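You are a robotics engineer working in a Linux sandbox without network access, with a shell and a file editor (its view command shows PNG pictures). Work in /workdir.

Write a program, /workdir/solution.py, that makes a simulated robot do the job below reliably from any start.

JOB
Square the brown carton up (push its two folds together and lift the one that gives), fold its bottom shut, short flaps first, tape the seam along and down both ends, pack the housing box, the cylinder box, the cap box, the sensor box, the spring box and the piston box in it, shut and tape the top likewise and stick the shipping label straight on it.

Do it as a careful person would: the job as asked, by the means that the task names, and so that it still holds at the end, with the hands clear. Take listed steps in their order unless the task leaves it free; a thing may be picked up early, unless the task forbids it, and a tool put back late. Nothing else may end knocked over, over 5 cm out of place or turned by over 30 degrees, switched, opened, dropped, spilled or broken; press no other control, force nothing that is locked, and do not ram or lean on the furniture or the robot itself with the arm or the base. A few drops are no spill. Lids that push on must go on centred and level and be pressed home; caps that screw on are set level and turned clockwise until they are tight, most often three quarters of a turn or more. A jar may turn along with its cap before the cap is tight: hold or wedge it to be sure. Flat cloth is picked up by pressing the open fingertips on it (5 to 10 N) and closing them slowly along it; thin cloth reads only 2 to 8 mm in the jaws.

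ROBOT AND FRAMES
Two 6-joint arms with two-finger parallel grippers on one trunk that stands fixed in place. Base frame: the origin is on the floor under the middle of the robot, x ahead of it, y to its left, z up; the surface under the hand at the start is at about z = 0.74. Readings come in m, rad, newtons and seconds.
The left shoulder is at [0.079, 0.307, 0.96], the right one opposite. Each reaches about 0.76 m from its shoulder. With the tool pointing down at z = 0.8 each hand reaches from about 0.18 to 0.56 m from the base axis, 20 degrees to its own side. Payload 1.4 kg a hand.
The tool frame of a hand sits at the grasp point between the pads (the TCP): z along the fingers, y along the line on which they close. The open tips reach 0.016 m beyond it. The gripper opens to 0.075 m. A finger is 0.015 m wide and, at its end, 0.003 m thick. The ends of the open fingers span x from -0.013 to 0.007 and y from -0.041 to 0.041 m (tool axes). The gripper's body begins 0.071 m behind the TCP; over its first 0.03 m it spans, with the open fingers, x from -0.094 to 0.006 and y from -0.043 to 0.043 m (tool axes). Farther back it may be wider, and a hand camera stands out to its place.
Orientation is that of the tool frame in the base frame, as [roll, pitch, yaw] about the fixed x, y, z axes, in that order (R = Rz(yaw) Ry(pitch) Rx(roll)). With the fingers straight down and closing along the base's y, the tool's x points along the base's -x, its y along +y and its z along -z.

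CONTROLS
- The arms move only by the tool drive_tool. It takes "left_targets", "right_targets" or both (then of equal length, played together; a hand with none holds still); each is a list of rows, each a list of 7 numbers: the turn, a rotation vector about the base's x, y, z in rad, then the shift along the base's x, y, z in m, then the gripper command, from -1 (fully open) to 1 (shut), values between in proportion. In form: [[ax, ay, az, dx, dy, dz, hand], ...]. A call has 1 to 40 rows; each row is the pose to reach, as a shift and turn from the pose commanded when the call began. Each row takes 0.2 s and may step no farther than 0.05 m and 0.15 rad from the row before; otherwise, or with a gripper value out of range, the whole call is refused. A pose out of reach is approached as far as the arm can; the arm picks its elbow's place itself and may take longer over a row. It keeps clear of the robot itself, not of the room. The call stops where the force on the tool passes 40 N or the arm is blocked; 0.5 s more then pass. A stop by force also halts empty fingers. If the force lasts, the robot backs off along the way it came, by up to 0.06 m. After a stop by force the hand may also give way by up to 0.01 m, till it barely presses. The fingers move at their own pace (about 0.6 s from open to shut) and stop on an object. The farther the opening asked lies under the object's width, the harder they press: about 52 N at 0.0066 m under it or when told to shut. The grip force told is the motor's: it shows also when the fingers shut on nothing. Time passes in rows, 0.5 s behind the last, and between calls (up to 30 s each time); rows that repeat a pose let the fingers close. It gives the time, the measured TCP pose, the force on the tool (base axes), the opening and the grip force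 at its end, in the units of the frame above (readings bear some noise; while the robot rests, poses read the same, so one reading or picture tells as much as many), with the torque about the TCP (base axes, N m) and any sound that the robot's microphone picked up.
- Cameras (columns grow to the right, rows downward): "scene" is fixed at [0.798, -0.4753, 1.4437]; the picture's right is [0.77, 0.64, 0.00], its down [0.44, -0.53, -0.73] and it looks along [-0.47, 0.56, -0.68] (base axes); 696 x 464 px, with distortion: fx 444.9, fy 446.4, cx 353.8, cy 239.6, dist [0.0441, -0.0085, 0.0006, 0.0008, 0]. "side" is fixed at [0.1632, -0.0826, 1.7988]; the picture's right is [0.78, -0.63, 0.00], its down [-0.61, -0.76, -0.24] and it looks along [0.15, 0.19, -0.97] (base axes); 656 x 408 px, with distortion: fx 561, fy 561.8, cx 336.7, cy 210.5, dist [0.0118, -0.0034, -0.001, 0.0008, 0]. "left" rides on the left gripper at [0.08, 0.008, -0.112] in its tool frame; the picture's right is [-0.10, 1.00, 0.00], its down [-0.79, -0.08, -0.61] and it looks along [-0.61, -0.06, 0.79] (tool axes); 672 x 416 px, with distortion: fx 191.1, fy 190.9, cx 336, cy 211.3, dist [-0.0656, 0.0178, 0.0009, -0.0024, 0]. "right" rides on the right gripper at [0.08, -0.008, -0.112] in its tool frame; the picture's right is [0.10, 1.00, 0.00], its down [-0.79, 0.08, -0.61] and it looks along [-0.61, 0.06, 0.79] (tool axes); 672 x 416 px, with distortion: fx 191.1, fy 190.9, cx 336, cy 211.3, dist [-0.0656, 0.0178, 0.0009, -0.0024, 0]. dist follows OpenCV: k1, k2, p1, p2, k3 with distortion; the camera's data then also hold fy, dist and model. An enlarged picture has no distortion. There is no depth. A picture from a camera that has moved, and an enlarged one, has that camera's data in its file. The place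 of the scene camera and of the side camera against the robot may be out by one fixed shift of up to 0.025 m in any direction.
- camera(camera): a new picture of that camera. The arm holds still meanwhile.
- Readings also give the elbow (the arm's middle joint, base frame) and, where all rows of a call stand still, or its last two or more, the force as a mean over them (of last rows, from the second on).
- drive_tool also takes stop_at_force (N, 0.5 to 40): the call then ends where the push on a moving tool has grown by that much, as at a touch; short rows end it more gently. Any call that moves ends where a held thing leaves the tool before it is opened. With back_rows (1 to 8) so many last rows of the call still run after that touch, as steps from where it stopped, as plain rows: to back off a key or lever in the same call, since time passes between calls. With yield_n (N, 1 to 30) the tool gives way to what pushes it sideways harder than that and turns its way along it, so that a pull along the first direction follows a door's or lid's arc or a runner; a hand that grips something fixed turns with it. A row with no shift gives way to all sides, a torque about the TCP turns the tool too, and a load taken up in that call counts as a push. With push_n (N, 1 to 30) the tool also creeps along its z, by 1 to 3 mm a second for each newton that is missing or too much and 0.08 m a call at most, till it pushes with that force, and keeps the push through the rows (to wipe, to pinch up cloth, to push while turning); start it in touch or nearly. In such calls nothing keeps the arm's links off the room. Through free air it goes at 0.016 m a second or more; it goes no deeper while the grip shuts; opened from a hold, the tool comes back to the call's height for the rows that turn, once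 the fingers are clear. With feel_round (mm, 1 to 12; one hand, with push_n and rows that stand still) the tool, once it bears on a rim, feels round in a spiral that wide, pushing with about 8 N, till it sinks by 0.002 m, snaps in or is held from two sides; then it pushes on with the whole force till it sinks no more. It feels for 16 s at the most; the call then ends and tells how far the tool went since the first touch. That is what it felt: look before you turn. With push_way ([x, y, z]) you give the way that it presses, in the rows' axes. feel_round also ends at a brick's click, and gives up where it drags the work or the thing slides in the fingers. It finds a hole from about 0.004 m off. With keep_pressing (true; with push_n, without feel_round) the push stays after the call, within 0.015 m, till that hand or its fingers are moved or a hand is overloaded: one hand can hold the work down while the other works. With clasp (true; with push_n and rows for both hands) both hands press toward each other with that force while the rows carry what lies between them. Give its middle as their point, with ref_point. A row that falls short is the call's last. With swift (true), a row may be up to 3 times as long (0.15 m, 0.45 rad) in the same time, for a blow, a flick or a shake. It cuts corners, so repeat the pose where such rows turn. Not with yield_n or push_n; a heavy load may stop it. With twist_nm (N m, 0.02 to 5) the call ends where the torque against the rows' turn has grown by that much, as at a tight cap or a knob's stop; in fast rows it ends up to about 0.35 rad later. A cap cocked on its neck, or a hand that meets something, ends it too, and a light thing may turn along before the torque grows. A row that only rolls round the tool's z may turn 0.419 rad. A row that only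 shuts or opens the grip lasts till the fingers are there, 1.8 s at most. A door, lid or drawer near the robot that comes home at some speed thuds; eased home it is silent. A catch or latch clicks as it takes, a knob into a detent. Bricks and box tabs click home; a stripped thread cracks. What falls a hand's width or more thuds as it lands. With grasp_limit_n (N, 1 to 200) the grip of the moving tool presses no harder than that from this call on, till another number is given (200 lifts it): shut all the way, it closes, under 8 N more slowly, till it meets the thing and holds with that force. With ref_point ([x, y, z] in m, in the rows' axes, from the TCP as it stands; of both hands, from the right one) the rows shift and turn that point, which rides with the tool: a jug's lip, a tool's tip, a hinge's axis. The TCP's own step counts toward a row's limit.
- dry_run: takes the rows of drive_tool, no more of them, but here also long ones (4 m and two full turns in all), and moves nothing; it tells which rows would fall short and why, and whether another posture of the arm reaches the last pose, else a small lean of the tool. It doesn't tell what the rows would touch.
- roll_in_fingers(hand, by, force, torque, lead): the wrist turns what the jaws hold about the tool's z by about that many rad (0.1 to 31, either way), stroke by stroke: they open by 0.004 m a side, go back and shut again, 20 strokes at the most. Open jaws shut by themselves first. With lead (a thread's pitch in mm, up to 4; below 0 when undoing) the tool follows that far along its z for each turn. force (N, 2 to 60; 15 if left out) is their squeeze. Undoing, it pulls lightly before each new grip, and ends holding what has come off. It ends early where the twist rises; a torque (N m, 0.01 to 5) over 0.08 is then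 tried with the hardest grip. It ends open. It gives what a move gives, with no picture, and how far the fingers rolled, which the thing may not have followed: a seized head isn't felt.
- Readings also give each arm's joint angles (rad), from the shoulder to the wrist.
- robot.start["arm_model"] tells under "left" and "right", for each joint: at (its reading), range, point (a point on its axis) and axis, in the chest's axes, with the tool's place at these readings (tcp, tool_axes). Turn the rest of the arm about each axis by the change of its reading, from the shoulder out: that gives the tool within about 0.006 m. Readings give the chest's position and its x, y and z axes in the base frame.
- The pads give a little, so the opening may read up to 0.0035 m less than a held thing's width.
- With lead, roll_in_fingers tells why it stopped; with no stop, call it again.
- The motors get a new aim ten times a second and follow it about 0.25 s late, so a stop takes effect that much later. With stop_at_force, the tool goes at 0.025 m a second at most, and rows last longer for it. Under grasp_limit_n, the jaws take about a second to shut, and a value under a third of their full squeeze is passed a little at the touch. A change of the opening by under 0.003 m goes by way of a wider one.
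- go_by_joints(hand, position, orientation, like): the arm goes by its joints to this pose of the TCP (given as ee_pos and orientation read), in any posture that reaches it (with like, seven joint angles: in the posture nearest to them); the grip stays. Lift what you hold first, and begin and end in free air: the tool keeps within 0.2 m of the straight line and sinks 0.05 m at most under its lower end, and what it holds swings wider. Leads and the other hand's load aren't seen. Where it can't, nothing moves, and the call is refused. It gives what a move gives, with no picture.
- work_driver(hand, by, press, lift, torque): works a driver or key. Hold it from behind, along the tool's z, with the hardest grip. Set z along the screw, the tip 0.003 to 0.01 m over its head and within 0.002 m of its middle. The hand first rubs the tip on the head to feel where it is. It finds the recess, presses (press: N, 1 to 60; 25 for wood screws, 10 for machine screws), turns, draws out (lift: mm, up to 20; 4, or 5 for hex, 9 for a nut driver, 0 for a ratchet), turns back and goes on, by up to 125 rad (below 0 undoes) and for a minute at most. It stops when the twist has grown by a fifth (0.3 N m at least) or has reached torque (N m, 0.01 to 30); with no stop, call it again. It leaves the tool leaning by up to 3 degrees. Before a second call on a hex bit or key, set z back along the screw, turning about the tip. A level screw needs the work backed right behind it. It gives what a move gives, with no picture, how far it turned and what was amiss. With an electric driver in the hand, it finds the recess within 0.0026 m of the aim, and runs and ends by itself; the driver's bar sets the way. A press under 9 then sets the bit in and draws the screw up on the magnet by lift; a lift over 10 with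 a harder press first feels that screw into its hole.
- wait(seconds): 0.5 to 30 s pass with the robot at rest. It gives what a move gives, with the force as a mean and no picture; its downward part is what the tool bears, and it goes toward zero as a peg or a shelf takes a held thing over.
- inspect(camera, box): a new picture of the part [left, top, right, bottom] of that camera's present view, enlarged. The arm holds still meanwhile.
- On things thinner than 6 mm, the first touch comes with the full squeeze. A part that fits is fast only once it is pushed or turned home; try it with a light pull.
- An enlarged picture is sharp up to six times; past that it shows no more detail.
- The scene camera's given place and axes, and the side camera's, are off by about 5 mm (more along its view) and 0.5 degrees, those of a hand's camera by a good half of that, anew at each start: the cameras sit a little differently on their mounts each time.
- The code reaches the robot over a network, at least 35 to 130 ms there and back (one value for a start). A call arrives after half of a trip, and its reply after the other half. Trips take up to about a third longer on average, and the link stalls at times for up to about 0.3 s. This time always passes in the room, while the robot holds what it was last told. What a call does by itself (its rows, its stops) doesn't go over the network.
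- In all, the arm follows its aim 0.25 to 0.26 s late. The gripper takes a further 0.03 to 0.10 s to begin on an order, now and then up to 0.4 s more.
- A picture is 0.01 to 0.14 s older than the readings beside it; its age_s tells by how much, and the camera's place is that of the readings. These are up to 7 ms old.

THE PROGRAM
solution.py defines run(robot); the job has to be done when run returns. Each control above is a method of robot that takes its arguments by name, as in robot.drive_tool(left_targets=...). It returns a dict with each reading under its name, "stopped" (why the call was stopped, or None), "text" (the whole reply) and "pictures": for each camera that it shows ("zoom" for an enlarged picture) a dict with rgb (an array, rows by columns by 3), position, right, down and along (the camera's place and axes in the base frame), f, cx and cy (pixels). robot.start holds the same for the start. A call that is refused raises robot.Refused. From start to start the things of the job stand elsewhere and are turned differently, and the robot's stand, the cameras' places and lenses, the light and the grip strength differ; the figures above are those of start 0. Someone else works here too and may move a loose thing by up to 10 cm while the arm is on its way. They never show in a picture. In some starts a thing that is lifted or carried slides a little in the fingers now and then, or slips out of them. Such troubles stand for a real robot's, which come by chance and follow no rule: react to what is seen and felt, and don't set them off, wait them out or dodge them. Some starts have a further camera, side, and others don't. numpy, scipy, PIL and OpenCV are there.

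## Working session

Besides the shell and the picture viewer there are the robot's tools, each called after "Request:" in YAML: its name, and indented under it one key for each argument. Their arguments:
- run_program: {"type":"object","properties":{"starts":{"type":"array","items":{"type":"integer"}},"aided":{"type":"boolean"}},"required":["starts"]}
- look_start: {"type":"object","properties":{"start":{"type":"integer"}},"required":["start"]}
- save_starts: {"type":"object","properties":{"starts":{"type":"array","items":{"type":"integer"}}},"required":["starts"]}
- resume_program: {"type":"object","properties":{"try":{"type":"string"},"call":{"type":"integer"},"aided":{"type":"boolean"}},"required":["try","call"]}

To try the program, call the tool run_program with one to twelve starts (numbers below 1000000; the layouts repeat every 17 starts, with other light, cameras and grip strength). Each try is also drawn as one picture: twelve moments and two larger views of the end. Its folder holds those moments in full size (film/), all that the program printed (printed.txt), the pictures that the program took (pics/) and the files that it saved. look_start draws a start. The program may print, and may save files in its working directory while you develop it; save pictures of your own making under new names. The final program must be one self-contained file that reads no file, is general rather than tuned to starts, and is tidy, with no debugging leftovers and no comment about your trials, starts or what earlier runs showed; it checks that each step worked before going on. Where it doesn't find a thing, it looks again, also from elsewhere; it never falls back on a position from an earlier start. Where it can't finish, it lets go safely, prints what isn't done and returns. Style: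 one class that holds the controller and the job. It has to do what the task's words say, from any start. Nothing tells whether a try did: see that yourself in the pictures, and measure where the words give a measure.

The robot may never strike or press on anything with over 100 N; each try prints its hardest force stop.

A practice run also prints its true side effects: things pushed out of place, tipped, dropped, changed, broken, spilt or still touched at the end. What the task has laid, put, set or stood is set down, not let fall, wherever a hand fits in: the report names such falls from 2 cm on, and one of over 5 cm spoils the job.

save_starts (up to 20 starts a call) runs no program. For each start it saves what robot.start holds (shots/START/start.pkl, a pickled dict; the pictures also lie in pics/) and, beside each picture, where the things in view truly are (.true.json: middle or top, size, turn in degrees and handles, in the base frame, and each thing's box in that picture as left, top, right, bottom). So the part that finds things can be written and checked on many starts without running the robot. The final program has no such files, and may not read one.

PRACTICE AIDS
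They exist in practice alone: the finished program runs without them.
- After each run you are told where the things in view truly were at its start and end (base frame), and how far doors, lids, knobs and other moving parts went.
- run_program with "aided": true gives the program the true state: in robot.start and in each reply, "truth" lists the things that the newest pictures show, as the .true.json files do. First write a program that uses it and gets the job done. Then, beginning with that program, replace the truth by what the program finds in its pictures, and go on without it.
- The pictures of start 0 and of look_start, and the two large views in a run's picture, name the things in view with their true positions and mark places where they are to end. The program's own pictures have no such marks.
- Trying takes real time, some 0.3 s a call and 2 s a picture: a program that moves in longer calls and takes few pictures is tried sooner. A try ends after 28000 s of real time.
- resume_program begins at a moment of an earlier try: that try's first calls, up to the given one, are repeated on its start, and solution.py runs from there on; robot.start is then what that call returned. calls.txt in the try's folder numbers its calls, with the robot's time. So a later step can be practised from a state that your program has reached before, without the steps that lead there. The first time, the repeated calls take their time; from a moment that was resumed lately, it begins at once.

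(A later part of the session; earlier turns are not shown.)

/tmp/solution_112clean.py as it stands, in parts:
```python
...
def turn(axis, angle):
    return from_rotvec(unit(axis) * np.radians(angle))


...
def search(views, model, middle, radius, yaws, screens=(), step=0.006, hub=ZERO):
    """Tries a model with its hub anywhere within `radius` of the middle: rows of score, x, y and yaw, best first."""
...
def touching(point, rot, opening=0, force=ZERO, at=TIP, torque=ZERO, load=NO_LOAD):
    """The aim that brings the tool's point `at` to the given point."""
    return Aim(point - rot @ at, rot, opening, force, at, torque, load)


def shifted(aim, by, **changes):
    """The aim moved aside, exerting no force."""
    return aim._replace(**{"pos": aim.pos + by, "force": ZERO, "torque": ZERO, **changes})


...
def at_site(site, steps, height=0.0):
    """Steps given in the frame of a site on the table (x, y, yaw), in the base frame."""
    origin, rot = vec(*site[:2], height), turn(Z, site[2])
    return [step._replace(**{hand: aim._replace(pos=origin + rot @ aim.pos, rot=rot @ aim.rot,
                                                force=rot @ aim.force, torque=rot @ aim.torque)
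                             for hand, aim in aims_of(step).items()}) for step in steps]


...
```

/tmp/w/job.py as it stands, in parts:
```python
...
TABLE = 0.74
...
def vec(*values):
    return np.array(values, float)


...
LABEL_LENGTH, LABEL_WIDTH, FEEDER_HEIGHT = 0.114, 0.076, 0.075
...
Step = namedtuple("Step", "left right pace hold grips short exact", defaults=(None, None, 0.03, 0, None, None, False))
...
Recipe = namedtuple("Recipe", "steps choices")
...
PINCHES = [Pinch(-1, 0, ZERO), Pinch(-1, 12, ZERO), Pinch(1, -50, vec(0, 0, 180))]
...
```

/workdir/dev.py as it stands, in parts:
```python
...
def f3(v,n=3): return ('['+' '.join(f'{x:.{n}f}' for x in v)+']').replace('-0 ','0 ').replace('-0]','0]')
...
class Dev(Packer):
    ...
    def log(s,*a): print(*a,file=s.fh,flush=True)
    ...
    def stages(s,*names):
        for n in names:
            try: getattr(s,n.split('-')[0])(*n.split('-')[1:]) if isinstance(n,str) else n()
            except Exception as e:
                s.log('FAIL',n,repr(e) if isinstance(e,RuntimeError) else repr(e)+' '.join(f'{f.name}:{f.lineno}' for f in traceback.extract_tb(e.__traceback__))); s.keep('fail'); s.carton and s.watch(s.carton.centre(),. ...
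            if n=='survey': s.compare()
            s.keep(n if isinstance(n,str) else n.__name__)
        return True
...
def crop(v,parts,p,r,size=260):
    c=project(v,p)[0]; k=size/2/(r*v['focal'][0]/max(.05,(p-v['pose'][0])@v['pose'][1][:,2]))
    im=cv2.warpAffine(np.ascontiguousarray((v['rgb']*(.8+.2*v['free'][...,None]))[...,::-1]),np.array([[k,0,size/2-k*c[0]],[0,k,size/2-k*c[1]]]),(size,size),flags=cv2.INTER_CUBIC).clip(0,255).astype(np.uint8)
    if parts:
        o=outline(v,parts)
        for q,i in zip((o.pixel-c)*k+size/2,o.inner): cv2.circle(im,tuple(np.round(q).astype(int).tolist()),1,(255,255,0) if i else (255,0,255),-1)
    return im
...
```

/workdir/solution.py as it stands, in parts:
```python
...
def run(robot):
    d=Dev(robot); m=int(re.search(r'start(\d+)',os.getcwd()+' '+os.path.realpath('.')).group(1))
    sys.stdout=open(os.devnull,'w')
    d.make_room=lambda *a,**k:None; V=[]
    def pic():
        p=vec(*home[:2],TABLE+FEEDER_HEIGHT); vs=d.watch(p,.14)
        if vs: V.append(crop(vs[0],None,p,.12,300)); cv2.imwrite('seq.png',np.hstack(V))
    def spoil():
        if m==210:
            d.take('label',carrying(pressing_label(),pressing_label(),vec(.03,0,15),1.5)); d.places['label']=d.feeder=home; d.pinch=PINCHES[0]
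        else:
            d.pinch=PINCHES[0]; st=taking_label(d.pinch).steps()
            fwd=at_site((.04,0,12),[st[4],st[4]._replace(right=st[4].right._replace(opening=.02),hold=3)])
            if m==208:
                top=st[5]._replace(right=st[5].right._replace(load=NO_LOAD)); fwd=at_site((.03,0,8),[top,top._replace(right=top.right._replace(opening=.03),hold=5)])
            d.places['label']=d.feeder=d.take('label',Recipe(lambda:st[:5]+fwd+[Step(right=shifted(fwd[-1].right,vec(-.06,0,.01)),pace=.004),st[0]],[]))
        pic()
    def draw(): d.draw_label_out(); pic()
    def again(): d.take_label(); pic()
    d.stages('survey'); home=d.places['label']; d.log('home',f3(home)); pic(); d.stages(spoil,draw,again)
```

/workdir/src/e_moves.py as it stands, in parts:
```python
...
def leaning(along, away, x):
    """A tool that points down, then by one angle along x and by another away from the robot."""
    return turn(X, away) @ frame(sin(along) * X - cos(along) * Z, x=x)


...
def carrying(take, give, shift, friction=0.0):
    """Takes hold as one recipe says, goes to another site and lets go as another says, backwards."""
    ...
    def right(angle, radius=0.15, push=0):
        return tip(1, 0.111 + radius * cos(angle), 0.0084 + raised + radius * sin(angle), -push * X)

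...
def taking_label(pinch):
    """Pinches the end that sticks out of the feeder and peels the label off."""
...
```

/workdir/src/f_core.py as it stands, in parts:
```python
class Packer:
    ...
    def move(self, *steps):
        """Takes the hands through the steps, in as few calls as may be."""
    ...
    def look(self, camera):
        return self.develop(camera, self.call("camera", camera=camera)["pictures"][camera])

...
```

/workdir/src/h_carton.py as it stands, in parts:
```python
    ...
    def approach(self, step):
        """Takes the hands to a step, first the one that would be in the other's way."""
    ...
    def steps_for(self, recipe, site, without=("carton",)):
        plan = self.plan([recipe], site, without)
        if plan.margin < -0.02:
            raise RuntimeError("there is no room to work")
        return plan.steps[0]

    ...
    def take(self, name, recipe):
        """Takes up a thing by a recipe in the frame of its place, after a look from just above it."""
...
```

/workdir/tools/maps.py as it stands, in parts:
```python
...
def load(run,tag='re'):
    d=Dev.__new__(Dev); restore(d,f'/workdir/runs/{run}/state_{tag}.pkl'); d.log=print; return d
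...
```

Request:
run_program:
  starts: [210,209,208]
  aided: true

```text
start 210: the program crashed; ended at 129 s after 45 calls; force stops 0; side effects: none; picture: runs/113_start210/film.png
truly, at the start (base frame, m): housing box middle [0.507, 0.343, 0.763], turned -89.0 degrees; brown carton inside top [0.449, -0.066, 0.818], turned -93.0 degrees; cylinder box middle [0.505, 0.213, 0.765], turned -94.0 degrees; cap box middle [0.427, 0.344, 0.766], turned -92.0 degrees; sensor box middle [0.425, 0.214, 0.761], turned -88.0 degrees; spring box middle [0.354, 0.345, 0.762], turned -87.0 degrees; piston box middle [0.352, 0.215, 0.763], turned -93.0 degrees; shipping label middle [0.562, -0.453, 0.815], turned -98.0 degrees; order board middle [0.421, 0.276, 0.744], turned -91.0 degrees; brown carton left bottom flap middle [0.411, -0.029, 0.748], turned to 0.0 degrees (shut 90.0, open 0.0); brown carton front bottom flap middle [0.405, -0.063, 0.742], turned to 0.0 degrees (shut 90.0, open 0.0); brown carton back bottom flap middle [0.396, -0.213, 0.751], turned to 0.0 degrees (shut 90.0, open 0.0); brown carton left wall middle [0.49, -0.033, 0.748], turned to 2.0 degrees (shut 90.0, open 0.0); brown carton right bottom flap middle [0.398, -0.248, 0.744], turned to -0.0 degrees (shut 90.0, open 0.0); hose plug middle [0.598, 0.292, 0.746], turned 90.0 degrees; hose plug middle [0.598, 0.328, 0.746], turned -90.0 degrees
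truly, at the end (base frame, m): housing box middle [0.507, 0.343, 0.763], turned -89.0 degrees; brown carton inside top [0.449, -0.066, 0.818], turned -93.0 degrees; cylinder box middle [0.505, 0.213, 0.765], turned -94.0 degrees; cap box middle [0.427, 0.344, 0.766], turned -92.0 degrees; sensor box middle [0.425, 0.214, 0.761], turned -88.0 degrees; spring box middle [0.354, 0.345, 0.762], turned -87.0 degrees; piston box middle [0.352, 0.215, 0.763], turned -93.0 degrees; shipping label middle [0.562, -0.453, 0.815], turned -98.0 degrees; brown carton right bottom flap middle [0.398, -0.248, 0.744], turned to -0.0 degrees (shut 90.0, open 0.0); order board middle [0.421, 0.276, 0.744], turned -91.0 degrees; red tape gun middle [0.384, -0.519, 0.769], turned -109.0 degrees; brown carton back bottom flap middle [0.396, -0.213, 0.751], turned to 0.0 degrees (shut 90.0, open 0.0); brown carton right wall middle [0.477, -0.253, 0.744], turned to 2.0 degrees (shut 90.0, open 0.0); brown carton back wall middle [0.48, -0.218, 0.751], turned to 178.0 degrees (shut 90.0, open 0.0); brown carton right top flap middle [0.557, -0.258, 0.744], turned to -0.0 degrees (shut 90.0, open 0.0); label feeder middle [0.588, -0.456, 0.777], turned -98.0 degrees
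truly, parts that move: brown carton left bottom flap turns from 90 (shut) to 0 (open) degrees: 0 at the start, 0 to 0 on the way, 0 at the end; brown carton front bottom flap turns from 90 (shut) to 0 (open) degrees: 0 at the start, 0 to 0 on the way, 0 at the end; brown carton back bottom flap turns from 90 (shut) to 0 (open) degrees: 0 at the start, 0 to 0 on the way, 0 at the end; brown carton left wall turns from 90 (shut) to 0 (open) degrees: 2 at the start, 2 to 2 on the way, 2 at the end; brown carton right bottom flap turns from 90 (shut) to 0 (open) degrees: -0 at the start, -0 to -0 on the way, -0 at the end; brown carton back wall turns from 90 (shut) to 0 (open) degrees: 178 at the start, 178 to 178 on the way, 178 at the end; brown carton right wall turns from 90 (shut) to 0 (open) degrees: 2 at the start, 2 to 2 on the way, 2 at the end; brown carton left top flap turns from 90 (shut) to 0 (open) degrees: 0 at the start, 0 to 0 on the way, 0 at the end
Traceback (most recent call last):
  File "solution.py", line 22, in run
    d.stages('survey'); home=d.places['label']; d.log('home',f3(home)); pic(); d.stages(spoil,draw,again)
    ~~~~~~~~^^^^^^^^^^
  File "/workdir/dev.py", line 81, in stages
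    s.keep(n if isinstance(n,str) else n.__name__)
    ~~~~~~^^^^^^^^^^^^^^^^^^^^^^^^^^^^^^^^^^^^^^^^
  File "/workdir/dev.py", line 20, in keep
    pickle.dump({k:v for k,v in s.__dict__.items() if k not in('robot','fh','rec','t0','npic','V','chunk','after','roller','stop','maxfail','nfail')},open(f'state_{tag}.pkl','wb'))
    ~~~~~~~~~~~^^^^^^^^^^^^^^^^^^^^^^^^^^^^^^^^^^^^^^^^^^^^^^^^^^^^^^^^^^^^^^^^^^^^^^^^^^^^^^^^^^^^^^^^^^^^^^^^^^^^^^^^^^^^^^^^^^^^^^^^^^^^^^^^^^^^^^^^^^^^^^^^^^^^^^^^^^^^^^^^^^^^^
AttributeError: Can't get local object 'run.<locals>.<lambda>'

start 209: the program crashed; ended at 128 s after 45 calls; force stops 0; side effects: none; picture: runs/113_start209/film.png
truly, at the start (base frame, m): brown carton middle [0.468, 0.014, 0.742], turned -93.0 degrees; housing box middle [0.559, 0.381, 0.763], turned -103.0 degrees; brown carton inside top [0.429, 0.017, 0.818], turned -93.0 degrees; cylinder box middle [0.526, 0.255, 0.765], turned -108.0 degrees; cap box middle [0.482, 0.401, 0.766], turned -106.0 degrees; sensor box middle [0.449, 0.275, 0.761], turned -102.0 degrees; spring box middle [0.411, 0.42, 0.762], turned -101.0 degrees; piston box middle [0.378, 0.294, 0.763], turned -107.0 degrees; shipping label middle [0.593, -0.413, 0.815], turned -107.0 degrees; brown carton front bottom flap middle [0.385, 0.019, 0.742], turned to 0.0 degrees (shut 90.0, open 0.0); brown carton left bottom flap middle [0.391, 0.054, 0.748], turned to 0.0 degrees (shut 90.0, open 0.0); order board middle [0.459, 0.337, 0.744], turned -105.0 degrees; brown carton back bottom flap middle [0.376, -0.13, 0.751], turned to 0.0 degrees (shut 90.0, open 0.0); brown carton left wall middle [0.47, 0.049, 0.748], turned to 2.0 degrees (shut 90.0, open 0.0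); brown carton back wall middle [0.459, -0.135, 0.751], turned to 178.0 degrees (shut 90.0, open 0.0); brown carton right wall middle [0.457, -0.171, 0.744], turned to 2.0 degrees (shut 90.0, open 0.0)
truly, at the end (base frame, m): housing box middle [0.559, 0.381, 0.763], turned -103.0 degrees; brown carton inside top [0.429, 0.017, 0.818], turned -93.0 degrees; cylinder box middle [0.526, 0.255, 0.765], turned -108.0 degrees; cap box middle [0.482, 0.401, 0.766], turned -106.0 degrees; sensor box middle [0.449, 0.275, 0.761], turned -102.0 degrees; spring box middle [0.411, 0.42, 0.762], turned -101.0 degrees; piston box middle [0.378, 0.294, 0.763], turned -107.0 degrees; shipping label middle [0.593, -0.413, 0.815], turned -107.0 degrees; red tape gun middle [0.435, -0.464, 0.769], turned -80.0 degrees; order board middle [0.459, 0.337, 0.744], turned -105.0 degrees; brown carton right bottom flap middle [0.378, -0.166, 0.744], turned to -0.0 degrees (shut 90.0, open 0.0); brown carton back bottom flap middle [0.376, -0.13, 0.751], turned to 0.0 degrees (shut 90.0, open 0.0); brown carton right wall middle [0.457, -0.171, 0.744], turned to 2.0 degrees (shut 90.0, open 0.0); brown carton back wall middle [0.459, -0.135, 0.751], turned to 178.0 degrees (shut 90.0, open 0.0); brown carton left bottom flap middle [0.391, 0.054, 0.748], turned to 0.0 degrees (shut 90.0, open 0.0); brown carton right top flap middle [0.537, -0.175, 0.744], turned to -0.0 degrees (shut 90.0, open 0.0)
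truly, parts that move: brown carton front bottom flap turns from 90 (shut) to 0 (open) degrees: 0 at the start, 0 to 0 on the way, 0 at the end; brown carton left bottom flap turns from 90 (shut) to 0 (open) degrees: 0 at the start, 0 to 0 on the way, 0 at the end; brown carton back bottom flap turns from 90 (shut) to 0 (open) degrees: 0 at the start, 0 to 0 on the way, 0 at the end; brown carton left wall turns from 90 (shut) to 0 (open) degrees: 2 at the start, 2 to 2 on the way, 2 at the end; brown carton back wall turns from 90 (shut) to 0 (open) degrees: 178 at the start, 178 to 178 on the way, 178 at the end; brown carton right wall turns from 90 (shut) to 0 (open) degrees: 2 at the start, 2 to 2 on the way, 2 at the end; brown carton front top flap turns from 90 (shut) to 0 (open) degrees: 0 at the start, 0 to 0 on the way, 0 at the end; brown carton right top flap turns from 90 (shut) to 0 (open) degrees: -0 at the start, -0 to -0 on the way, -0 at the end
Traceback (most recent call last):
  File "solution.py", line 22, in run
    d.stages('survey'); home=d.places['label']; d.log('home',f3(home)); pic(); d.stages(spoil,draw,again)
    ~~~~~~~~^^^^^^^^^^
  File "/workdir/dev.py", line 81, in stages
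    s.keep(n if isinstance(n,str) else n.__name__)
    ~~~~~~^^^^^^^^^^^^^^^^^^^^^^^^^^^^^^^^^^^^^^^^
  File "/workdir/dev.py", line 20, in keep
    pickle.dump({k:v for k,v in s.__dict__.items() if k not in('robot','fh','rec','t0','npic','V','chunk','after','roller','stop','maxfail','nfail')},open(f'state_{tag}.pkl','wb'))
    ~~~~~~~~~~~^^^^^^^^^^^^^^^^^^^^^^^^^^^^^^^^^^^^^^^^^^^^^^^^^^^^^^^^^^^^^^^^^^^^^^^^^^^^^^^^^^^^^^^^^^^^^^^^^^^^^^^^^^^^^^^^^^^^^^^^^^^^^^^^^^^^^^^^^^^^^^^^^^^^^^^^^^^^^^^^^^^^^
AttributeError: Can't get local object 'run.<locals>.<lambda>'

start 208: the program crashed; ended at 128 s after 45 calls; force stops 0; side effects: none; picture: runs/113_start208/film.png
truly, at the start (base frame, m): brown carton middle [0.368, -0.034, 0.742], turned -101.0 degrees; housing box middle [0.45, 0.333, 0.763], turned -92.0 degrees; brown carton inside top [0.329, -0.026, 0.818], turned -101.0 degrees; cylinder box middle [0.441, 0.203, 0.765], turned -97.0 degrees; cap box middle [0.37, 0.338, 0.766], turned -95.0 degrees; sensor box middle [0.362, 0.208, 0.761], turned -91.0 degrees; spring box middle [0.297, 0.343, 0.762], turned -90.0 degrees; piston box middle [0.289, 0.213, 0.763], turned -96.0 degrees; shipping label middle [0.506, -0.466, 0.815], turned -106.0 degrees; brown carton back wall middle [0.338, -0.181, 0.751], turned to 178.0 degrees (shut 90.0, open 0.0); order board middle [0.361, 0.27, 0.744], turned -94.0 degrees; brown carton back bottom flap middle [0.256, -0.164, 0.751], turned to 0.0 degrees (shut 90.0, open 0.0); brown carton front bottom flap middle [0.286, -0.017, 0.742], turned to 0.0 degrees (shut 90.0, open 0.0); brown carton right wall middle [0.331, -0.216, 0.744], turned to 2.0 degrees (shut 90.0, open 0.0);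 brown carton right bottom flap middle [0.253, -0.199, 0.744], turned to -0.0 degrees (shut 90.0, open 0.0); brown carton left wall middle [0.375, 0.0, 0.748], turned to 2.0 degrees (shut 90.0, open 0.0)
truly, at the end (base frame, m): brown carton middle [0.368, -0.034, 0.742], turned -101.0 degrees; housing box middle [0.45, 0.333, 0.763], turned -92.0 degrees; brown carton inside top [0.329, -0.026, 0.818], turned -101.0 degrees; cylinder box middle [0.441, 0.203, 0.765], turned -97.0 degrees; cap box middle [0.37, 0.338, 0.766], turned -95.0 degrees; sensor box middle [0.362, 0.208, 0.761], turned -91.0 degrees; spring box middle [0.297, 0.343, 0.762], turned -90.0 degrees; piston box middle [0.289, 0.213, 0.763], turned -96.0 degrees; shipping label middle [0.506, -0.466, 0.815], turned -106.0 degrees; order board middle [0.361, 0.27, 0.744], turned -94.0 degrees; brown carton right bottom flap middle [0.253, -0.199, 0.744], turned to -0.0 degrees (shut 90.0, open 0.0); brown carton right wall middle [0.331, -0.216, 0.744], turned to 2.0 degrees (shut 90.0, open 0.0); red tape gun middle [0.37, -0.484, 0.769], turned -89.0 degrees; brown carton back bottom flap middle [0.256, -0.164, 0.751], turned to 0.0 degrees (shut 90.0, open 0.0); brown carton back wall middle [0.338, -0.181, 0.751], turned to 178.0 degrees (shut 90.0, open 0.0); brown carton right top flap middle [0.41, -0.231, 0.744], turned to -0.0 degrees (shut 90.0, open 0.0)
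truly, parts that move: brown carton back wall turns from 90 (shut) to 0 (open) degrees: 178 at the start, 178 to 178 on the way, 178 at the end; brown carton back bottom flap turns from 90 (shut) to 0 (open) degrees: 0 at the start, 0 to 0 on the way, 0 at the end; brown carton front bottom flap turns from 90 (shut) to 0 (open) degrees: 0 at the start, 0 to 0 on the way, 0 at the end; brown carton right wall turns from 90 (shut) to 0 (open) degrees: 2 at the start, 2 to 2 on the way, 2 at the end; brown carton right bottom flap turns from 90 (shut) to 0 (open) degrees: -0 at the start, -0 to -0 on the way, -0 at the end; brown carton left wall turns from 90 (shut) to 0 (open) degrees: 2 at the start, 2 to 2 on the way, 2 at the end; brown carton left bottom flap turns from 90 (shut) to 0 (open) degrees: 0 at the start, 0 to 0 on the way, 0 at the end; brown carton left top flap turns from 90 (shut) to 0 (open) degrees: 0 at the start, 0 to 0 on the way, 0 at the end
Traceback (most recent call last):
  File "solution.py", line 22, in run
    d.stages('survey'); home=d.places['label']; d.log('home',f3(home)); pic(); d.stages(spoil,draw,again)
    ~~~~~~~~^^^^^^^^^^
  File "/workdir/dev.py", line 81, in stages
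    s.keep(n if isinstance(n,str) else n.__name__)
    ~~~~~~^^^^^^^^^^^^^^^^^^^^^^^^^^^^^^^^^^^^^^^^
  File "/workdir/dev.py", line 20, in keep
    pickle.dump({k:v for k,v in s.__dict__.items() if k not in('robot','fh','rec','t0','npic','V','chunk','after','roller','stop','maxfail','nfail')},open(f'state_{tag}.pkl','wb'))
    ~~~~~~~~~~~^^^^^^^^^^^^^^^^^^^^^^^^^^^^^^^^^^^^^^^^^^^^^^^^^^^^^^^^^^^^^^^^^^^^^^^^^^^^^^^^^^^^^^^^^^^^^^^^^^^^^^^^^^^^^^^^^^^^^^^^^^^^^^^^^^^^^^^^^^^^^^^^^^^^^^^^^^^^^^^^^^^^^
AttributeError: Can't get local object 'run.<locals>.<lambda>'
```

```bash
cd /workdir; sed -i 's/d.make_room=lambda/Dev.make_room=lambda/' solution.py; cp solution.py /tmp/labtest.py
```

```text
(no output)
```

Request:
run_program:
  starts: [210,209,208]
  aided: true

```text
start 210: the program ran to its end; ended at 189 s after 74 calls; force stops 0; side effects: pk label is still touched; picture: runs/114_start210/film.png
truly, at the start (base frame, m): housing box middle [0.507, 0.343, 0.763], turned -89.0 degrees; brown carton inside top [0.449, -0.066, 0.818], turned -93.0 degrees; cylinder box middle [0.505, 0.213, 0.765], turned -94.0 degrees; cap box middle [0.427, 0.344, 0.766], turned -92.0 degrees; sensor box middle [0.425, 0.214, 0.761], turned -88.0 degrees; spring box middle [0.354, 0.345, 0.762], turned -87.0 degrees; piston box middle [0.352, 0.215, 0.763], turned -93.0 degrees; shipping label middle [0.562, -0.453, 0.815], turned -98.0 degrees; order board middle [0.421, 0.276, 0.744], turned -91.0 degrees; brown carton left bottom flap middle [0.411, -0.029, 0.748], turned to 0.0 degrees (shut 90.0, open 0.0); brown carton front bottom flap middle [0.405, -0.063, 0.742], turned to 0.0 degrees (shut 90.0, open 0.0); brown carton back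 bottom flap middle [0.396, -0.213, 0.751], turned to 0.0 degrees (shut 90.0, open 0.0); brown carton left wall middle [0.49, -0.033, 0.748], turned to 2.0 degrees (shut 90.0, open 0.0); brown carton right bottom flap middle [0.398, -0.248, 0.744], turned to -0.0 degrees (shut 90.0, open 0.0); hose plug middle [0.598, 0.292, 0.746], turned 90.0 degrees; hose plug middle [0.598, 0.328, 0.746], turned -90.0 degrees
truly, at the end (base frame, m): housing box middle [0.507, 0.343, 0.763], turned -89.0 degrees; brown carton inside top [0.449, -0.066, 0.818], turned -93.0 degrees; cylinder box middle [0.505, 0.213, 0.765], turned -94.0 degrees; cap box middle [0.427, 0.344, 0.766], turned -92.0 degrees; sensor box middle [0.425, 0.214, 0.761], turned -88.0 degrees; spring box middle [0.354, 0.345, 0.762], turned -87.0 degrees; piston box middle [0.352, 0.215, 0.763], turned -93.0 degrees; shipping label middle [0.508, -0.444, 0.894], turned -97.0 degrees; label feeder middle [0.588, -0.456, 0.777], turned -98.0 degrees; red tape gun middle [0.384, -0.519, 0.769], turned -109.0 degrees; brown carton right top flap middle [0.557, -0.258, 0.744], turned to -0.0 degrees (shut 90.0, open 0.0); brown carton back wall middle [0.48, -0.218, 0.751], turned to 178.0 degrees (shut 90.0, open 0.0); brown carton back top flap middle [0.563, -0.223, 0.751], turned to 0.0 degrees (shut 90.0, open 0.0); brown carton back bottom flap middle [0.396, -0.213, 0.751], turned to 0.0 degrees (shut 90.0, open 0.0); hose plug middle [0.598, -0.622, 0.746], turned -90.0 degrees; order board middle [0.421, 0.276, 0.744], turned -91.0 degrees
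truly, parts that move: brown carton left bottom flap turns from 90 (shut) to 0 (open) degrees: 0 at the start, 0 to 0 on the way, 0 at the end; brown carton front bottom flap turns from 90 (shut) to 0 (open) degrees: 0 at the start, 0 to 0 on the way, 0 at the end; brown carton back bottom flap turns from 90 (shut) to 0 (open) degrees: 0 at the start, 0 to 0 on the way, 0 at the end; brown carton left wall turns from 90 (shut) to 0 (open) degrees: 2 at the start, 2 to 2 on the way, 2 at the end; brown carton right bottom flap turns from 90 (shut) to 0 (open) degrees: -0 at the start, -0 to -0 on the way, -0 at the end; brown carton back wall turns from 90 (shut) to 0 (open) degrees: 178 at the start, 178 to 178 on the way, 178 at the end; brown carton right wall turns from 90 (shut) to 0 (open) degrees: 2 at the start, 2 to 2 on the way, 2 at the end; brown carton left top flap turns from 90 (shut) to 0 (open) degrees: 0 at the start, 0 to 0 on the way, 0 at the end

start 209: the program ran to its end; ended at 240 s after 94 calls; force stops 1, the hardest at 40 N; side effects: none; picture: runs/114_start209/film.png
truly, at the start (base frame, m): brown carton middle [0.468, 0.014, 0.742], turned -93.0 degrees; housing box middle [0.559, 0.381, 0.763], turned -103.0 degrees; brown carton inside top [0.429, 0.017, 0.818], turned -93.0 degrees; cylinder box middle [0.526, 0.255, 0.765], turned -108.0 degrees; cap box middle [0.482, 0.401, 0.766], turned -106.0 degrees; sensor box middle [0.449, 0.275, 0.761], turned -102.0 degrees; spring box middle [0.411, 0.42, 0.762], turned -101.0 degrees; piston box middle [0.378, 0.294, 0.763], turned -107.0 degrees; shipping label middle [0.593, -0.413, 0.815], turned -107.0 degrees; brown carton front bottom flap middle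 [0.385, 0.019, 0.742], turned to 0.0 degrees (shut 90.0, open 0.0); brown carton left bottom flap middle [0.391, 0.054, 0.748], turned to 0.0 degrees (shut 90.0, open 0.0); order board middle [0.459, 0.337, 0.744], turned -105.0 degrees; brown carton back bottom flap middle [0.376, -0.13, 0.751], turned to 0.0 degrees (shut 90.0, open 0.0); brown carton left wall middle [0.47, 0.049, 0.748], turned to 2.0 degrees (shut 90.0, open 0.0); brown carton back wall middle [0.459, -0.135, 0.751], turned to 178.0 degrees (shut 90.0, open 0.0); brown carton right wall middle [0.457, -0.171, 0.744], turned to 2.0 degrees (shut 90.0, open 0.0)
truly, at the end (base frame, m): housing box middle [0.559, 0.381, 0.763], turned -103.0 degrees; brown carton inside top [0.429, 0.017, 0.818], turned -93.0 degrees; cylinder box middle [0.526, 0.255, 0.765], turned -108.0 degrees; cap box middle [0.482, 0.401, 0.766], turned -106.0 degrees; sensor box middle [0.449, 0.275, 0.761], turned -102.0 degrees; spring box middle [0.411, 0.42, 0.762], turned -101.0 degrees; piston box middle [0.378, 0.294, 0.763], turned -107.0 degrees; shipping label middle [0.616, -0.425, 0.815], turned -99.0 degrees; label feeder middle [0.619, -0.421, 0.777], turned -106.0 degrees; red tape gun middle [0.435, -0.464, 0.769], turned -80.0 degrees; hose plug middle [0.648, -0.522, 0.746], turned -90.0 degrees; hose plug middle [0.648, -0.558, 0.746], turned 90.0 degrees; hose plug middle [0.648, -0.587, 0.746], turned -90.0 degrees; hose plug middle [0.648, -0.623, 0.746], turned 90.0 degrees; brown carton right top flap middle [0.537, -0.175, 0.744], turned to -0.0 degrees (shut 90.0, open 0.0); air hose middle [0.751, -0.54, 0.743]
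truly, parts that move: brown carton front bottom flap turns from 90 (shut) to 0 (open) degrees: 0 at the start, 0 to 0 on the way, 0 at the end; brown carton left bottom flap turns from 90 (shut) to 0 (open) degrees: 0 at the start, 0 to 0 on the way, 0 at the end; brown carton back bottom flap turns from 90 (shut) to 0 (open) degrees: 0 at the start, 0 to 0 on the way, 0 at the end; brown carton left wall turns from 90 (shut) to 0 (open) degrees: 2 at the start, 2 to 2 on the way, 2 at the end; brown carton back wall turns from 90 (shut) to 0 (open) degrees: 178 at the start, 178 to 178 on the way, 178 at the end; brown carton right wall turns from 90 (shut) to 0 (open) degrees: 2 at the start, 2 to 2 on the way, 2 at the end; brown carton back top flap turns from 90 (shut) to 0 (open) degrees: 0 at the start, 0 to 0 on the way, 0 at the end; brown carton front top flap turns from 90 (shut) to 0 (open) degrees: 0 at the start, 0 to 0 on the way, 0 at the end

start 208: the program ran to its end; ended at 179 s after 73 calls; force stops 0; side effects: pk label is still touched; pk label does not stay where it was left; picture: runs/114_start208/film.png
truly, at the start (base frame, m): brown carton middle [0.368, -0.034, 0.742], turned -101.0 degrees; housing box middle [0.45, 0.333, 0.763], turned -92.0 degrees; brown carton inside top [0.329, -0.026, 0.818], turned -101.0 degrees; cylinder box middle [0.441, 0.203, 0.765], turned -97.0 degrees; cap box middle [0.37, 0.338, 0.766], turned -95.0 degrees; sensor box middle [0.362, 0.208, 0.761], turned -91.0 degrees; spring box middle [0.297, 0.343, 0.762], turned -90.0 degrees; piston box middle [0.289, 0.213, 0.763], turned -96.0 degrees; shipping label middle [0.506, -0.466, 0.815], turned -106.0 degrees; brown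 carton back wall middle [0.338, -0.181, 0.751], turned to 178.0 degrees (shut 90.0, open 0.0); order board middle [0.361, 0.27, 0.744], turned -94.0 degrees; brown carton back bottom flap middle [0.256, -0.164, 0.751], turned to 0.0 degrees (shut 90.0, open 0.0); brown carton front bottom flap middle [0.286, -0.017, 0.742], turned to 0.0 degrees (shut 90.0, open 0.0); brown carton right wall middle [0.331, -0.216, 0.744], turned to 2.0 degrees (shut 90.0, open 0.0); brown carton right bottom flap middle [0.253, -0.199, 0.744], turned to -0.0 degrees (shut 90.0, open 0.0); brown carton left wall middle [0.375, 0.0, 0.748], turned to 2.0 degrees (shut 90.0, open 0.0)
truly, at the end (base frame, m): brown carton middle [0.368, -0.034, 0.742], turned -101.0 degrees; housing box middle [0.45, 0.333, 0.763], turned -92.0 degrees; brown carton inside top [0.329, -0.026, 0.818], turned -101.0 degrees; cylinder box middle [0.441, 0.203, 0.765], turned -97.0 degrees; cap box middle [0.37, 0.338, 0.766], turned -95.0 degrees; sensor box middle [0.362, 0.208, 0.761], turned -91.0 degrees; spring box middle [0.297, 0.343, 0.762], turned -90.0 degrees; piston box middle [0.289, 0.213, 0.763], turned -96.0 degrees; shipping label middle [0.431, -0.459, 0.842], turned 31.0 degrees; red tape gun middle [0.37, -0.484, 0.769], turned -89.0 degrees; label feeder middle [0.53, -0.473, 0.777], turned -106.0 degrees; brown carton right top flap middle [0.41, -0.231, 0.744], turned to -0.0 degrees (shut 90.0, open 0.0); hose plug middle [0.548, -0.572, 0.746], turned -90.0 degrees; brown carton right wall middle [0.331, -0.216, 0.744], turned to 2.0 degrees (shut 90.0, open 0.0); brown carton back top flap middle [0.42, -0.198, 0.751], turned to 0.0 degrees (shut 90.0, open 0.0); order board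 middle [0.361, 0.27, 0.744], turned -94.0 degrees
truly, parts that move: brown carton back wall turns from 90 (shut) to 0 (open) degrees: 178 at the start, 178 to 178 on the way, 178 at the end; brown carton back bottom flap turns from 90 (shut) to 0 (open) degrees: 0 at the start, 0 to 0 on the way, 0 at the end; brown carton front bottom flap turns from 90 (shut) to 0 (open) degrees: 0 at the start, 0 to 0 on the way, 0 at the end; brown carton right wall turns from 90 (shut) to 0 (open) degrees: 2 at the start, 2 to 2 on the way, 2 at the end; brown carton right bottom flap turns from 90 (shut) to 0 (open) degrees: -0 at the start, -0 to -0 on the way, -0 at the end; brown carton left wall turns from 90 (shut) to 0 (open) degrees: 2 at the start, 2 to 2 on the way, 2 at the end; brown carton left bottom flap turns from 90 (shut) to 0 (open) degrees: 0 at the start, 0 to 0 on the way, 0 at the end; brown carton left top flap turns from 90 (shut) to 0 (open) degrees: 0 at the start, 0 to 0 on the way, 0 at the end
```

```bash
cd /workdir; for s in 208 209 210; do echo "-- $s"; awk '/=== survey/{f=1} f' runs/114_start$s/log.txt | cut -c1-220; done; python3 -c "
import cv2,numpy as np
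I=[cv2.imread(f'runs/114_start{s}/seq.png') for s in (208,209,210)]
I=[np.pad(i,((0,0),(0,1200-i.shape[1]),(0,0))) for i in I if i is not None]; cv2.imwrite('v/a.png',np.vstack(I))"
```

```text
-- 208
=== survey call 45 t=128 real=103 cpu=17
home [0.499 -0.464 -16.724]
#52 take RF[-5 3 4] 
#53 take R label[422 -449 891 -98 48]
#54 take R label[432 -445 829 -107 50]
#56 label[433 -446 830 -107 47]
=== spoil call 56 t=164 real=126 cpu=18
=== draw call 62 t=165 real=130 cpu=18
   plan labelli m-107  0s
   plan labelli m-98  0s
   plan taking_ m-3  0s
   plan labelli m2  0s
   plan taking_ m-3  0s
#67 approac R label[432 -461 831 37 130]
#68 approac R label[431 -459 842 31 118]
FAIL <function run.<locals>.again at 0x7ffa512b4680> RuntimeError('the label is not where it was')
=== fail call 71 t=178 real=142 cpu=19
-- 209
=== survey call 45 t=128 real=102 cpu=17
home [0.595 -0.411 -16.433]
#52 take R 
#53 take R label[615 -424 816 -99 0]
#54 take RF[0 -1 -4] 
=== spoil call 56 t=165 real=125 cpu=17
#66 take RF[-8 2 -2] 
#67 take R 
=== draw call 69 t=189 real=143 cpu=18
#80 take Re[0 0 -3] 
#81 take R 
   plan labelli m-179  0s
   plan labelli m-163  0s
   plan taking_ m-20  0s
#91 take R 
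#92 take Re[27 -4 -107]  !! stopped in row 8 (right hand): the force on the tool passed its limit at 40 N (the readings are from after the stop); the commanded pose is now the measured one
FAIL <function run.<locals>.again at 0x7eff7d734680> RuntimeError('stopped in row 8 (right hand): the force on the tool passed its limit at 40 N (the readings are from after the stop); the commanded pose is now the measu
=== fail call 92 t=240 real=176 cpu=19
-- 210
=== survey call 45 t=129 real=104 cpu=17
home [0.562 -0.452 -7.913]
#52 take RF[5 -2 0] 
#53 take R 
=== spoil call 55 t=160 real=123 cpu=17
=== draw call 62 t=171 real=131 cpu=18
   plan labelli m-133  0s
   plan labelli m-113  0s
#71 take RF[-4 1 3] 
#72 take R op0.3 label[509 -444 894 -97 47]
=== again call 74 t=189 real=147 cpu=18
```

View /workdir/v/a.png

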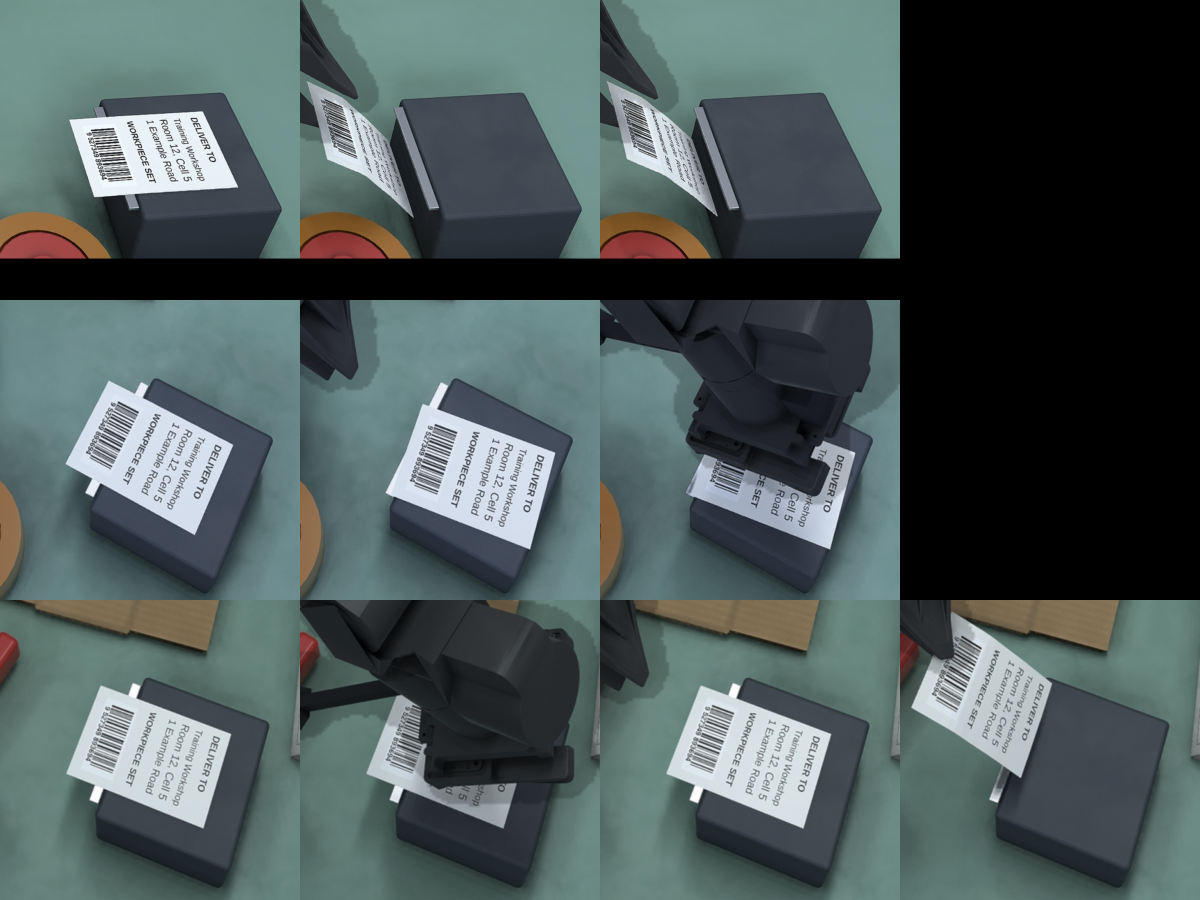

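```bash
cd /workdir; cat > solution.py <<'E'
import sys; sys.path.insert(0,'/workdir')
from dev import *
def press(F,x,al,op):
    def steps(along, away):
        return [Step(right=touching(vec(x, 0, TABLE + FEEDER_HEIGHT + up), leaning(along, away, -X), op,
                                    -force * Z), pace=0.006, hold=1) for up, force in ((0.06, 0), (0.012, 0), (0, F))]
    return Recipe(steps, [(al-5, al, al+12), (-2, 0, 2)])
def run(robot):
    d=Dev(robot); m=int(re.search(r'start(\d+)',os.getcwd()+' '+os.path.realpath('.')).group(1))
    sys.stdout=open(os.devnull,'w'); V=[]
    def pic():
        p=vec(*home[:2],TABLE+FEEDER_HEIGHT); vs=[d.look('right')]
        if vs: V.append(crop(vs[0],None,p,.1,300)); cv2.imwrite('seq.png',np.hstack(V))
    def spoil():
        d.pinch=PINCHES[0]; st=taking_label(d.pinch).steps()
        fwd=at_site((.04,0,12),[st[4],st[4]._replace(right=st[4].right._replace(opening=.02),hold=3)])
        d.places['label']=d.feeder=d.take('label',Recipe(lambda:st[:5]+fwd+[Step(right=shifted(fwd[-1].right,vec(-.06,0,.01)),pace=.004),st[0]],[]))
    def draw():
        for F,x,al,op in((2,0.03,15,.04),(9,0.03,15,.04),(18,0.03,15,.04),(12,0.02,35,0)):
            d.log('F',F,x,al,op)
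            st=at_site(home,d.steps_for(carrying(press(F,x,al,op),press(F,x,al,op),vec(-.025,0,0),.5*F),home,['label']))
            d.approach(st[0]); d.move(*st[:3]); d.move(*st[3:6]); pic(); d.move(*st[6:])
    d.stages('survey'); home=d.places['label']; d.log('home',f3(home)); d.stages(spoil,draw)
E
```

```text
(no output)
```

Request:
run_program:
  starts: [208]
  aided: true

```text
start 208: the program ran to its end; ended at 236 s after 73 calls; force stops 0; side effects: none; picture: runs/115_start208/film.png
truly, at the start (base frame, m): brown carton middle [0.368, -0.034, 0.742], turned -101.0 degrees; housing box middle [0.45, 0.333, 0.763], turned -92.0 degrees; brown carton inside top [0.329, -0.026, 0.818], turned -101.0 degrees; cylinder box middle [0.441, 0.203, 0.765], turned -97.0 degrees; cap box middle [0.37, 0.338, 0.766], turned -95.0 degrees; sensor box middle [0.362, 0.208, 0.761], turned -91.0 degrees; spring box middle [0.297, 0.343, 0.762], turned -90.0 degrees; piston box middle [0.289, 0.213, 0.763], turned -96.0 degrees; shipping label middle [0.506, -0.466, 0.815], turned -106.0 degrees; brown carton back wall middle [0.338, -0.181, 0.751], turned to 178.0 degrees (shut 90.0, open 0.0); order board middle [0.361, 0.27, 0.744], turned -94.0 degrees; brown carton back bottom flap middle [0.256, -0.164, 0.751], turned to 0.0 degrees (shut 90.0, open 0.0); brown carton front bottom flap middle [0.286, -0.017, 0.742], turned to 0.0 degrees (shut 90.0, open 0.0); brown carton right wall middle [0.331, -0.216, 0.744], turned to 2.0 degrees (shut 90.0, open 0.0); brown carton right bottom flap middle [0.253, -0.199, 0.744], turned to -0.0 degrees (shut 90.0, open 0.0); brown carton left wall middle [0.375, 0.0, 0.748], turned to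 2.0 degrees (shut 90.0, open 0.0)
truly, at the end (base frame, m): brown carton middle [0.368, -0.034, 0.742], turned -101.0 degrees; housing box middle [0.45, 0.333, 0.763], turned -92.0 degrees; brown carton inside top [0.329, -0.026, 0.818], turned -101.0 degrees; cylinder box middle [0.441, 0.203, 0.765], turned -97.0 degrees; cap box middle [0.37, 0.338, 0.766], turned -95.0 degrees; sensor box middle [0.362, 0.208, 0.761], turned -91.0 degrees; spring box middle [0.297, 0.343, 0.762], turned -90.0 degrees; piston box middle [0.289, 0.213, 0.763], turned -96.0 degrees; shipping label middle [0.529, -0.478, 0.815], turned -97.0 degrees; label feeder middle [0.53, -0.473, 0.777], turned -106.0 degrees; red tape gun middle [0.37, -0.484, 0.769], turned -89.0 degrees; hose plug middle [0.548, -0.572, 0.746], turned -90.0 degrees; hose plug middle [0.548, -0.608, 0.746], turned 90.0 degrees; hose plug middle [0.548, -0.637, 0.746], turned -90.0 degrees; air hose middle [0.651, -0.59, 0.743]; hose plug middle [0.548, -0.673, 0.746], turned 90.0 degrees
truly, parts that move: brown carton back wall turns from 90 (shut) to 0 (open) degrees: 178 at the start, 178 to 178 on the way, 178 at the end; brown carton back bottom flap turns from 90 (shut) to 0 (open) degrees: 0 at the start, 0 to 0 on the way, 0 at the end; brown carton front bottom flap turns from 90 (shut) to 0 (open) degrees: 0 at the start, 0 to 0 on the way, 0 at the end; brown carton right wall turns from 90 (shut) to 0 (open) degrees: 2 at the start, 2 to 2 on the way, 2 at the end; brown carton right bottom flap turns from 90 (shut) to 0 (open) degrees: -0 at the start, -0 to -0 on the way, -0 at the end; brown carton left wall turns from 90 (shut) to 0 (open) degrees: 2 at the start, 2 to 2 on the way,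 2 at the end; brown carton left bottom flap turns from 90 (shut) to 0 (open) degrees: 0 at the start, 0 to 0 on the way, 0 at the end; brown carton left top flap turns from 90 (shut) to 0 (open) degrees: 0 at the start, 0 to 0 on the way, 0 at the end
```

```bash
cd /workdir; awk '/=== survey/{f=1} f' runs/115_start208/log.txt | cut -c1-220; cp runs/115_start208/seq.png v/a.png
```

```text
=== survey call 45 t=128 real=99 cpu=20
home [0.498 -0.464 -16.821]
#50 take R 
#51 take R label[529 -478 815 -97 0]
#52 take R 
=== spoil call 52 t=166 real=120 cpu=21
F 2 0.03 15 0.04
#55 move Re[-3 1 1] 
#56 move Re[8 -2 1] 
#58 move R 
F 9 0.03 15 0.04
#60 move Re[-4 2 -1]F[6 -2 12] 
#61 move RF[5 -2 9] 
#63 move R 
F 18 0.03 15 0.04
   plan carryin m-3  0s
#65 move Re[-4 0 -3]F[1 0 17] 
#66 move Re[-15 3 -5]F[7 -2 17] 
#68 move R 
F 12 0.02 35 0
   plan carryin m-0  0s
#70 move Re[-8 3 -2]F[1 -2 16] 
#71 move Re[12 -4 6]  !! stopped in row 10 (right hand): the arm was blocked (hand on something outside); the commanded pose is now the measured one
FAIL <function run.<locals>.draw at 0x7fee74498540> RuntimeError('stopped in row 10 (right hand): the arm was blocked (hand on something outside); the commanded pose is now the measured one')
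=== fail call 71 t=236 real=168 cpu=22
```

View /workdir/v/a.png

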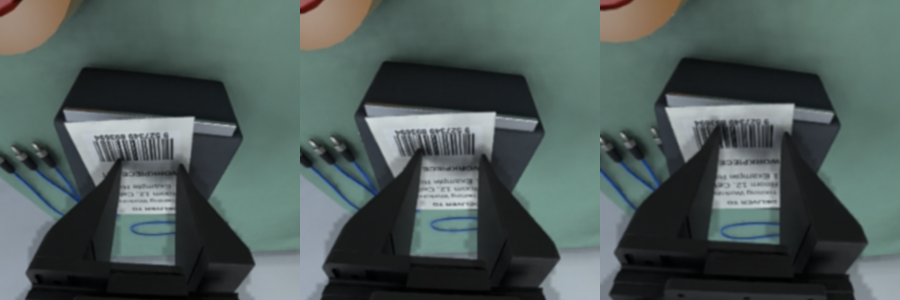

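```bash
cd /workdir; cat > /tmp/w/c2.py <<'E'
import sys; sys.path.insert(0,'/workdir')
from dev import *
def recs(run):
    f=open(run+'/rec.pkl','rb')
    while True:
        try: yield pickle.load(f)
        except EOFError: return
for run,a,b in(('112_start210',391,400),('114_start210',66,72)):
    for n,c,ar,r in recs('/workdir/runs/'+run):
        if a<=n<=b and c=='drive_tool':
            t=[x for x in r.get('truth') or [] if x['name']=='shipping label']
            C=turn(Z,8); p=C@(np.array(r['right_ee_pos'])-[.562,-.453,.815])
            print(run,n,len(ar.get('right_targets',[])),f3(p*1e3,1),f3(np.degrees(r['right_orientation']),0),r['right_opening'],r['right_grip_force'],r['right_force'],r['time_s'],t and f3(C@(np.array(t[0]['centre'])-[.562,-.453,.815])*1e3,0), [l for l in r['text'].split('\n') if 'heard' in l or 'stop' in l or 'hardest' in l])
E
cd /tmp/w; python3 c2.py; ls /workdir/runs/112_start210/pics | grep -E "^39[5-9]" ; grep -c . /workdir/runs/112_start210/log.txt; grep -E "FAIL|grasp" /workdir/runs/112_start210/log.txt | cut -c1-150 | head -14
```

```text
112_start210 391 40 [-106.6 23.2 30.8] [-141 23 -110] 0.0349 0.0 [3.7, -1.1, -1.6] 1324.7 [0 0 0] []
112_start210 392 9 [-107.7 0.9 66.6] [-126 3 -98] 0.0349 0.0 [2.0, -0.5, -0.6] 1327.1 [0 0 0] []
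112_start210 395 11 [-55.2 -1.7 4.6] [-125 3 -98] 0.0349 0.1 [-1.6, 0.2, 0.9] 1330.1 [0 0 0] []
112_start210 396 3 [-54.1 -1.4 5.0] [-126 3 -98] 0.0349 0.2 [0.5, -0.3, -1.6] 1331.4 [0 0 0] []
112_start210 397 3 [-55.9 -1.1 8.4] [-125 3 -98] 0.0349 0.2 [0.6, -0.9, -2.0] 1332.5 [0 0 0] []
112_start210 398 3 [-54.8 -1.4 7.4] [-125 3 -98] 0.0349 0.0 [-0.4, 0.2, 1.3] 1333.7 [0 0 0] []
112_start210 399 20 [-94.7 -1.0 119.3] [-125 3 -98] 0.0 42.9 [-0.1, -0.1, -1.9] 1338.3 [36 -1 0] []
112_start210 400 40 [-94.6 223.2 110.2] [-145 10 -132] 0.0 43.1 [1.3, -0.2, 0.1] 1347.0 [36 -1 0] []
114_start210 67 38 [-98.4 9.5 64.7] [115 23 38] 0.0351 0.1 [-5.3, -2.4, 1.5] 181.0 [0 0 0] []
114_start210 71 11 [-46.7 11.5 4.9] [115 24 37] 0.0351 0.1 [-4.5, 0.9, 3.1] 184.1 [0 0 0] []
114_start210 72 20 [-88.8 14.5 117.5] [115 24 37] 0.0003 56.5 [-0.3, 0.8, -2.1] 188.6 [-54 2 79] []
395_right.json
395_right.png
398_zoom.json
398_zoom.png
399_right.json
399_right.png
308
   grasp [-1 1 0] [0 1 0]
   grasp [-2 0 1] [0 -1 0]
   grasp [3 0 -1] [0 2 0]
   grasp [-4 0 -1] [0 3 0]
   grasp [1 -1 -3] [0 2 1]
   grasp [3 0 -3] [0 -1 -1]
   grasp [2 0 -2] [0 0 0]
   grasp [4 0 0] [0 0 0]
   grasp [-9 0 2] [0 -2 0]
   grasp [-9 0 1] [0 -2 0]
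FAIL lay_label RuntimeError('the label does not hang in the fingers as it should') lay_label:2299
FAIL lay_label RuntimeError('the label does not hang in the fingers as it should') lay_label:2299
FAIL lay_label RuntimeError('the label does not hang in the fingers as it should') lay_label:2299
FAIL lay_label RuntimeError('the label does not hang in the fingers as it should') lay_label:2299
```

```bash
cd /workdir; cat > /tmp/w/c3.py <<'E'
import cv2,numpy as np,glob,re,os
o=[]
def add(f,t):
    im=cv2.imread(f); 
    if 'right' in f: im=im[130:290,236:436]
    im=cv2.resize(im,(300,240),interpolation=cv2.INTER_CUBIC); im=(255*(im/255)**.7).astype(np.uint8); cv2.putText(im,t,(3,14),0,.5,(0,0,255),1); o.append(im)
for k in('395_right','398_zoom','399_right'): add(f'runs/112_start210/pics/{k}.png','210 '+k)
for run in sorted(glob.glob('runs/11[02]_start*')):
    L=[l for l in open(run+'/log.txt').read().split('=== seal-top')[-1].split('\n') if ' take R' in l]
    if '=== seal-top' not in open(run+'/log.txt').read() or run.endswith('210'): continue
    ns=[int(l.split()[0][1:]) for l in L][:-1]
    fs=[f for n in ns for f in glob.glob(f'{run}/pics/{n}_right.png')]
    if fs: add(fs[-1],run[-3:]+f' {len(ns)}')
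o=o[:16]; o+=[o[0]*0]*(-len(o)%4)
cv2.imwrite('v/a.png',np.vstack([np.hstack(o[i:i+4]) for i in range(0,len(o),4)]))
E
python3 /tmp/w/c3.py
```

```text
(no output)
```

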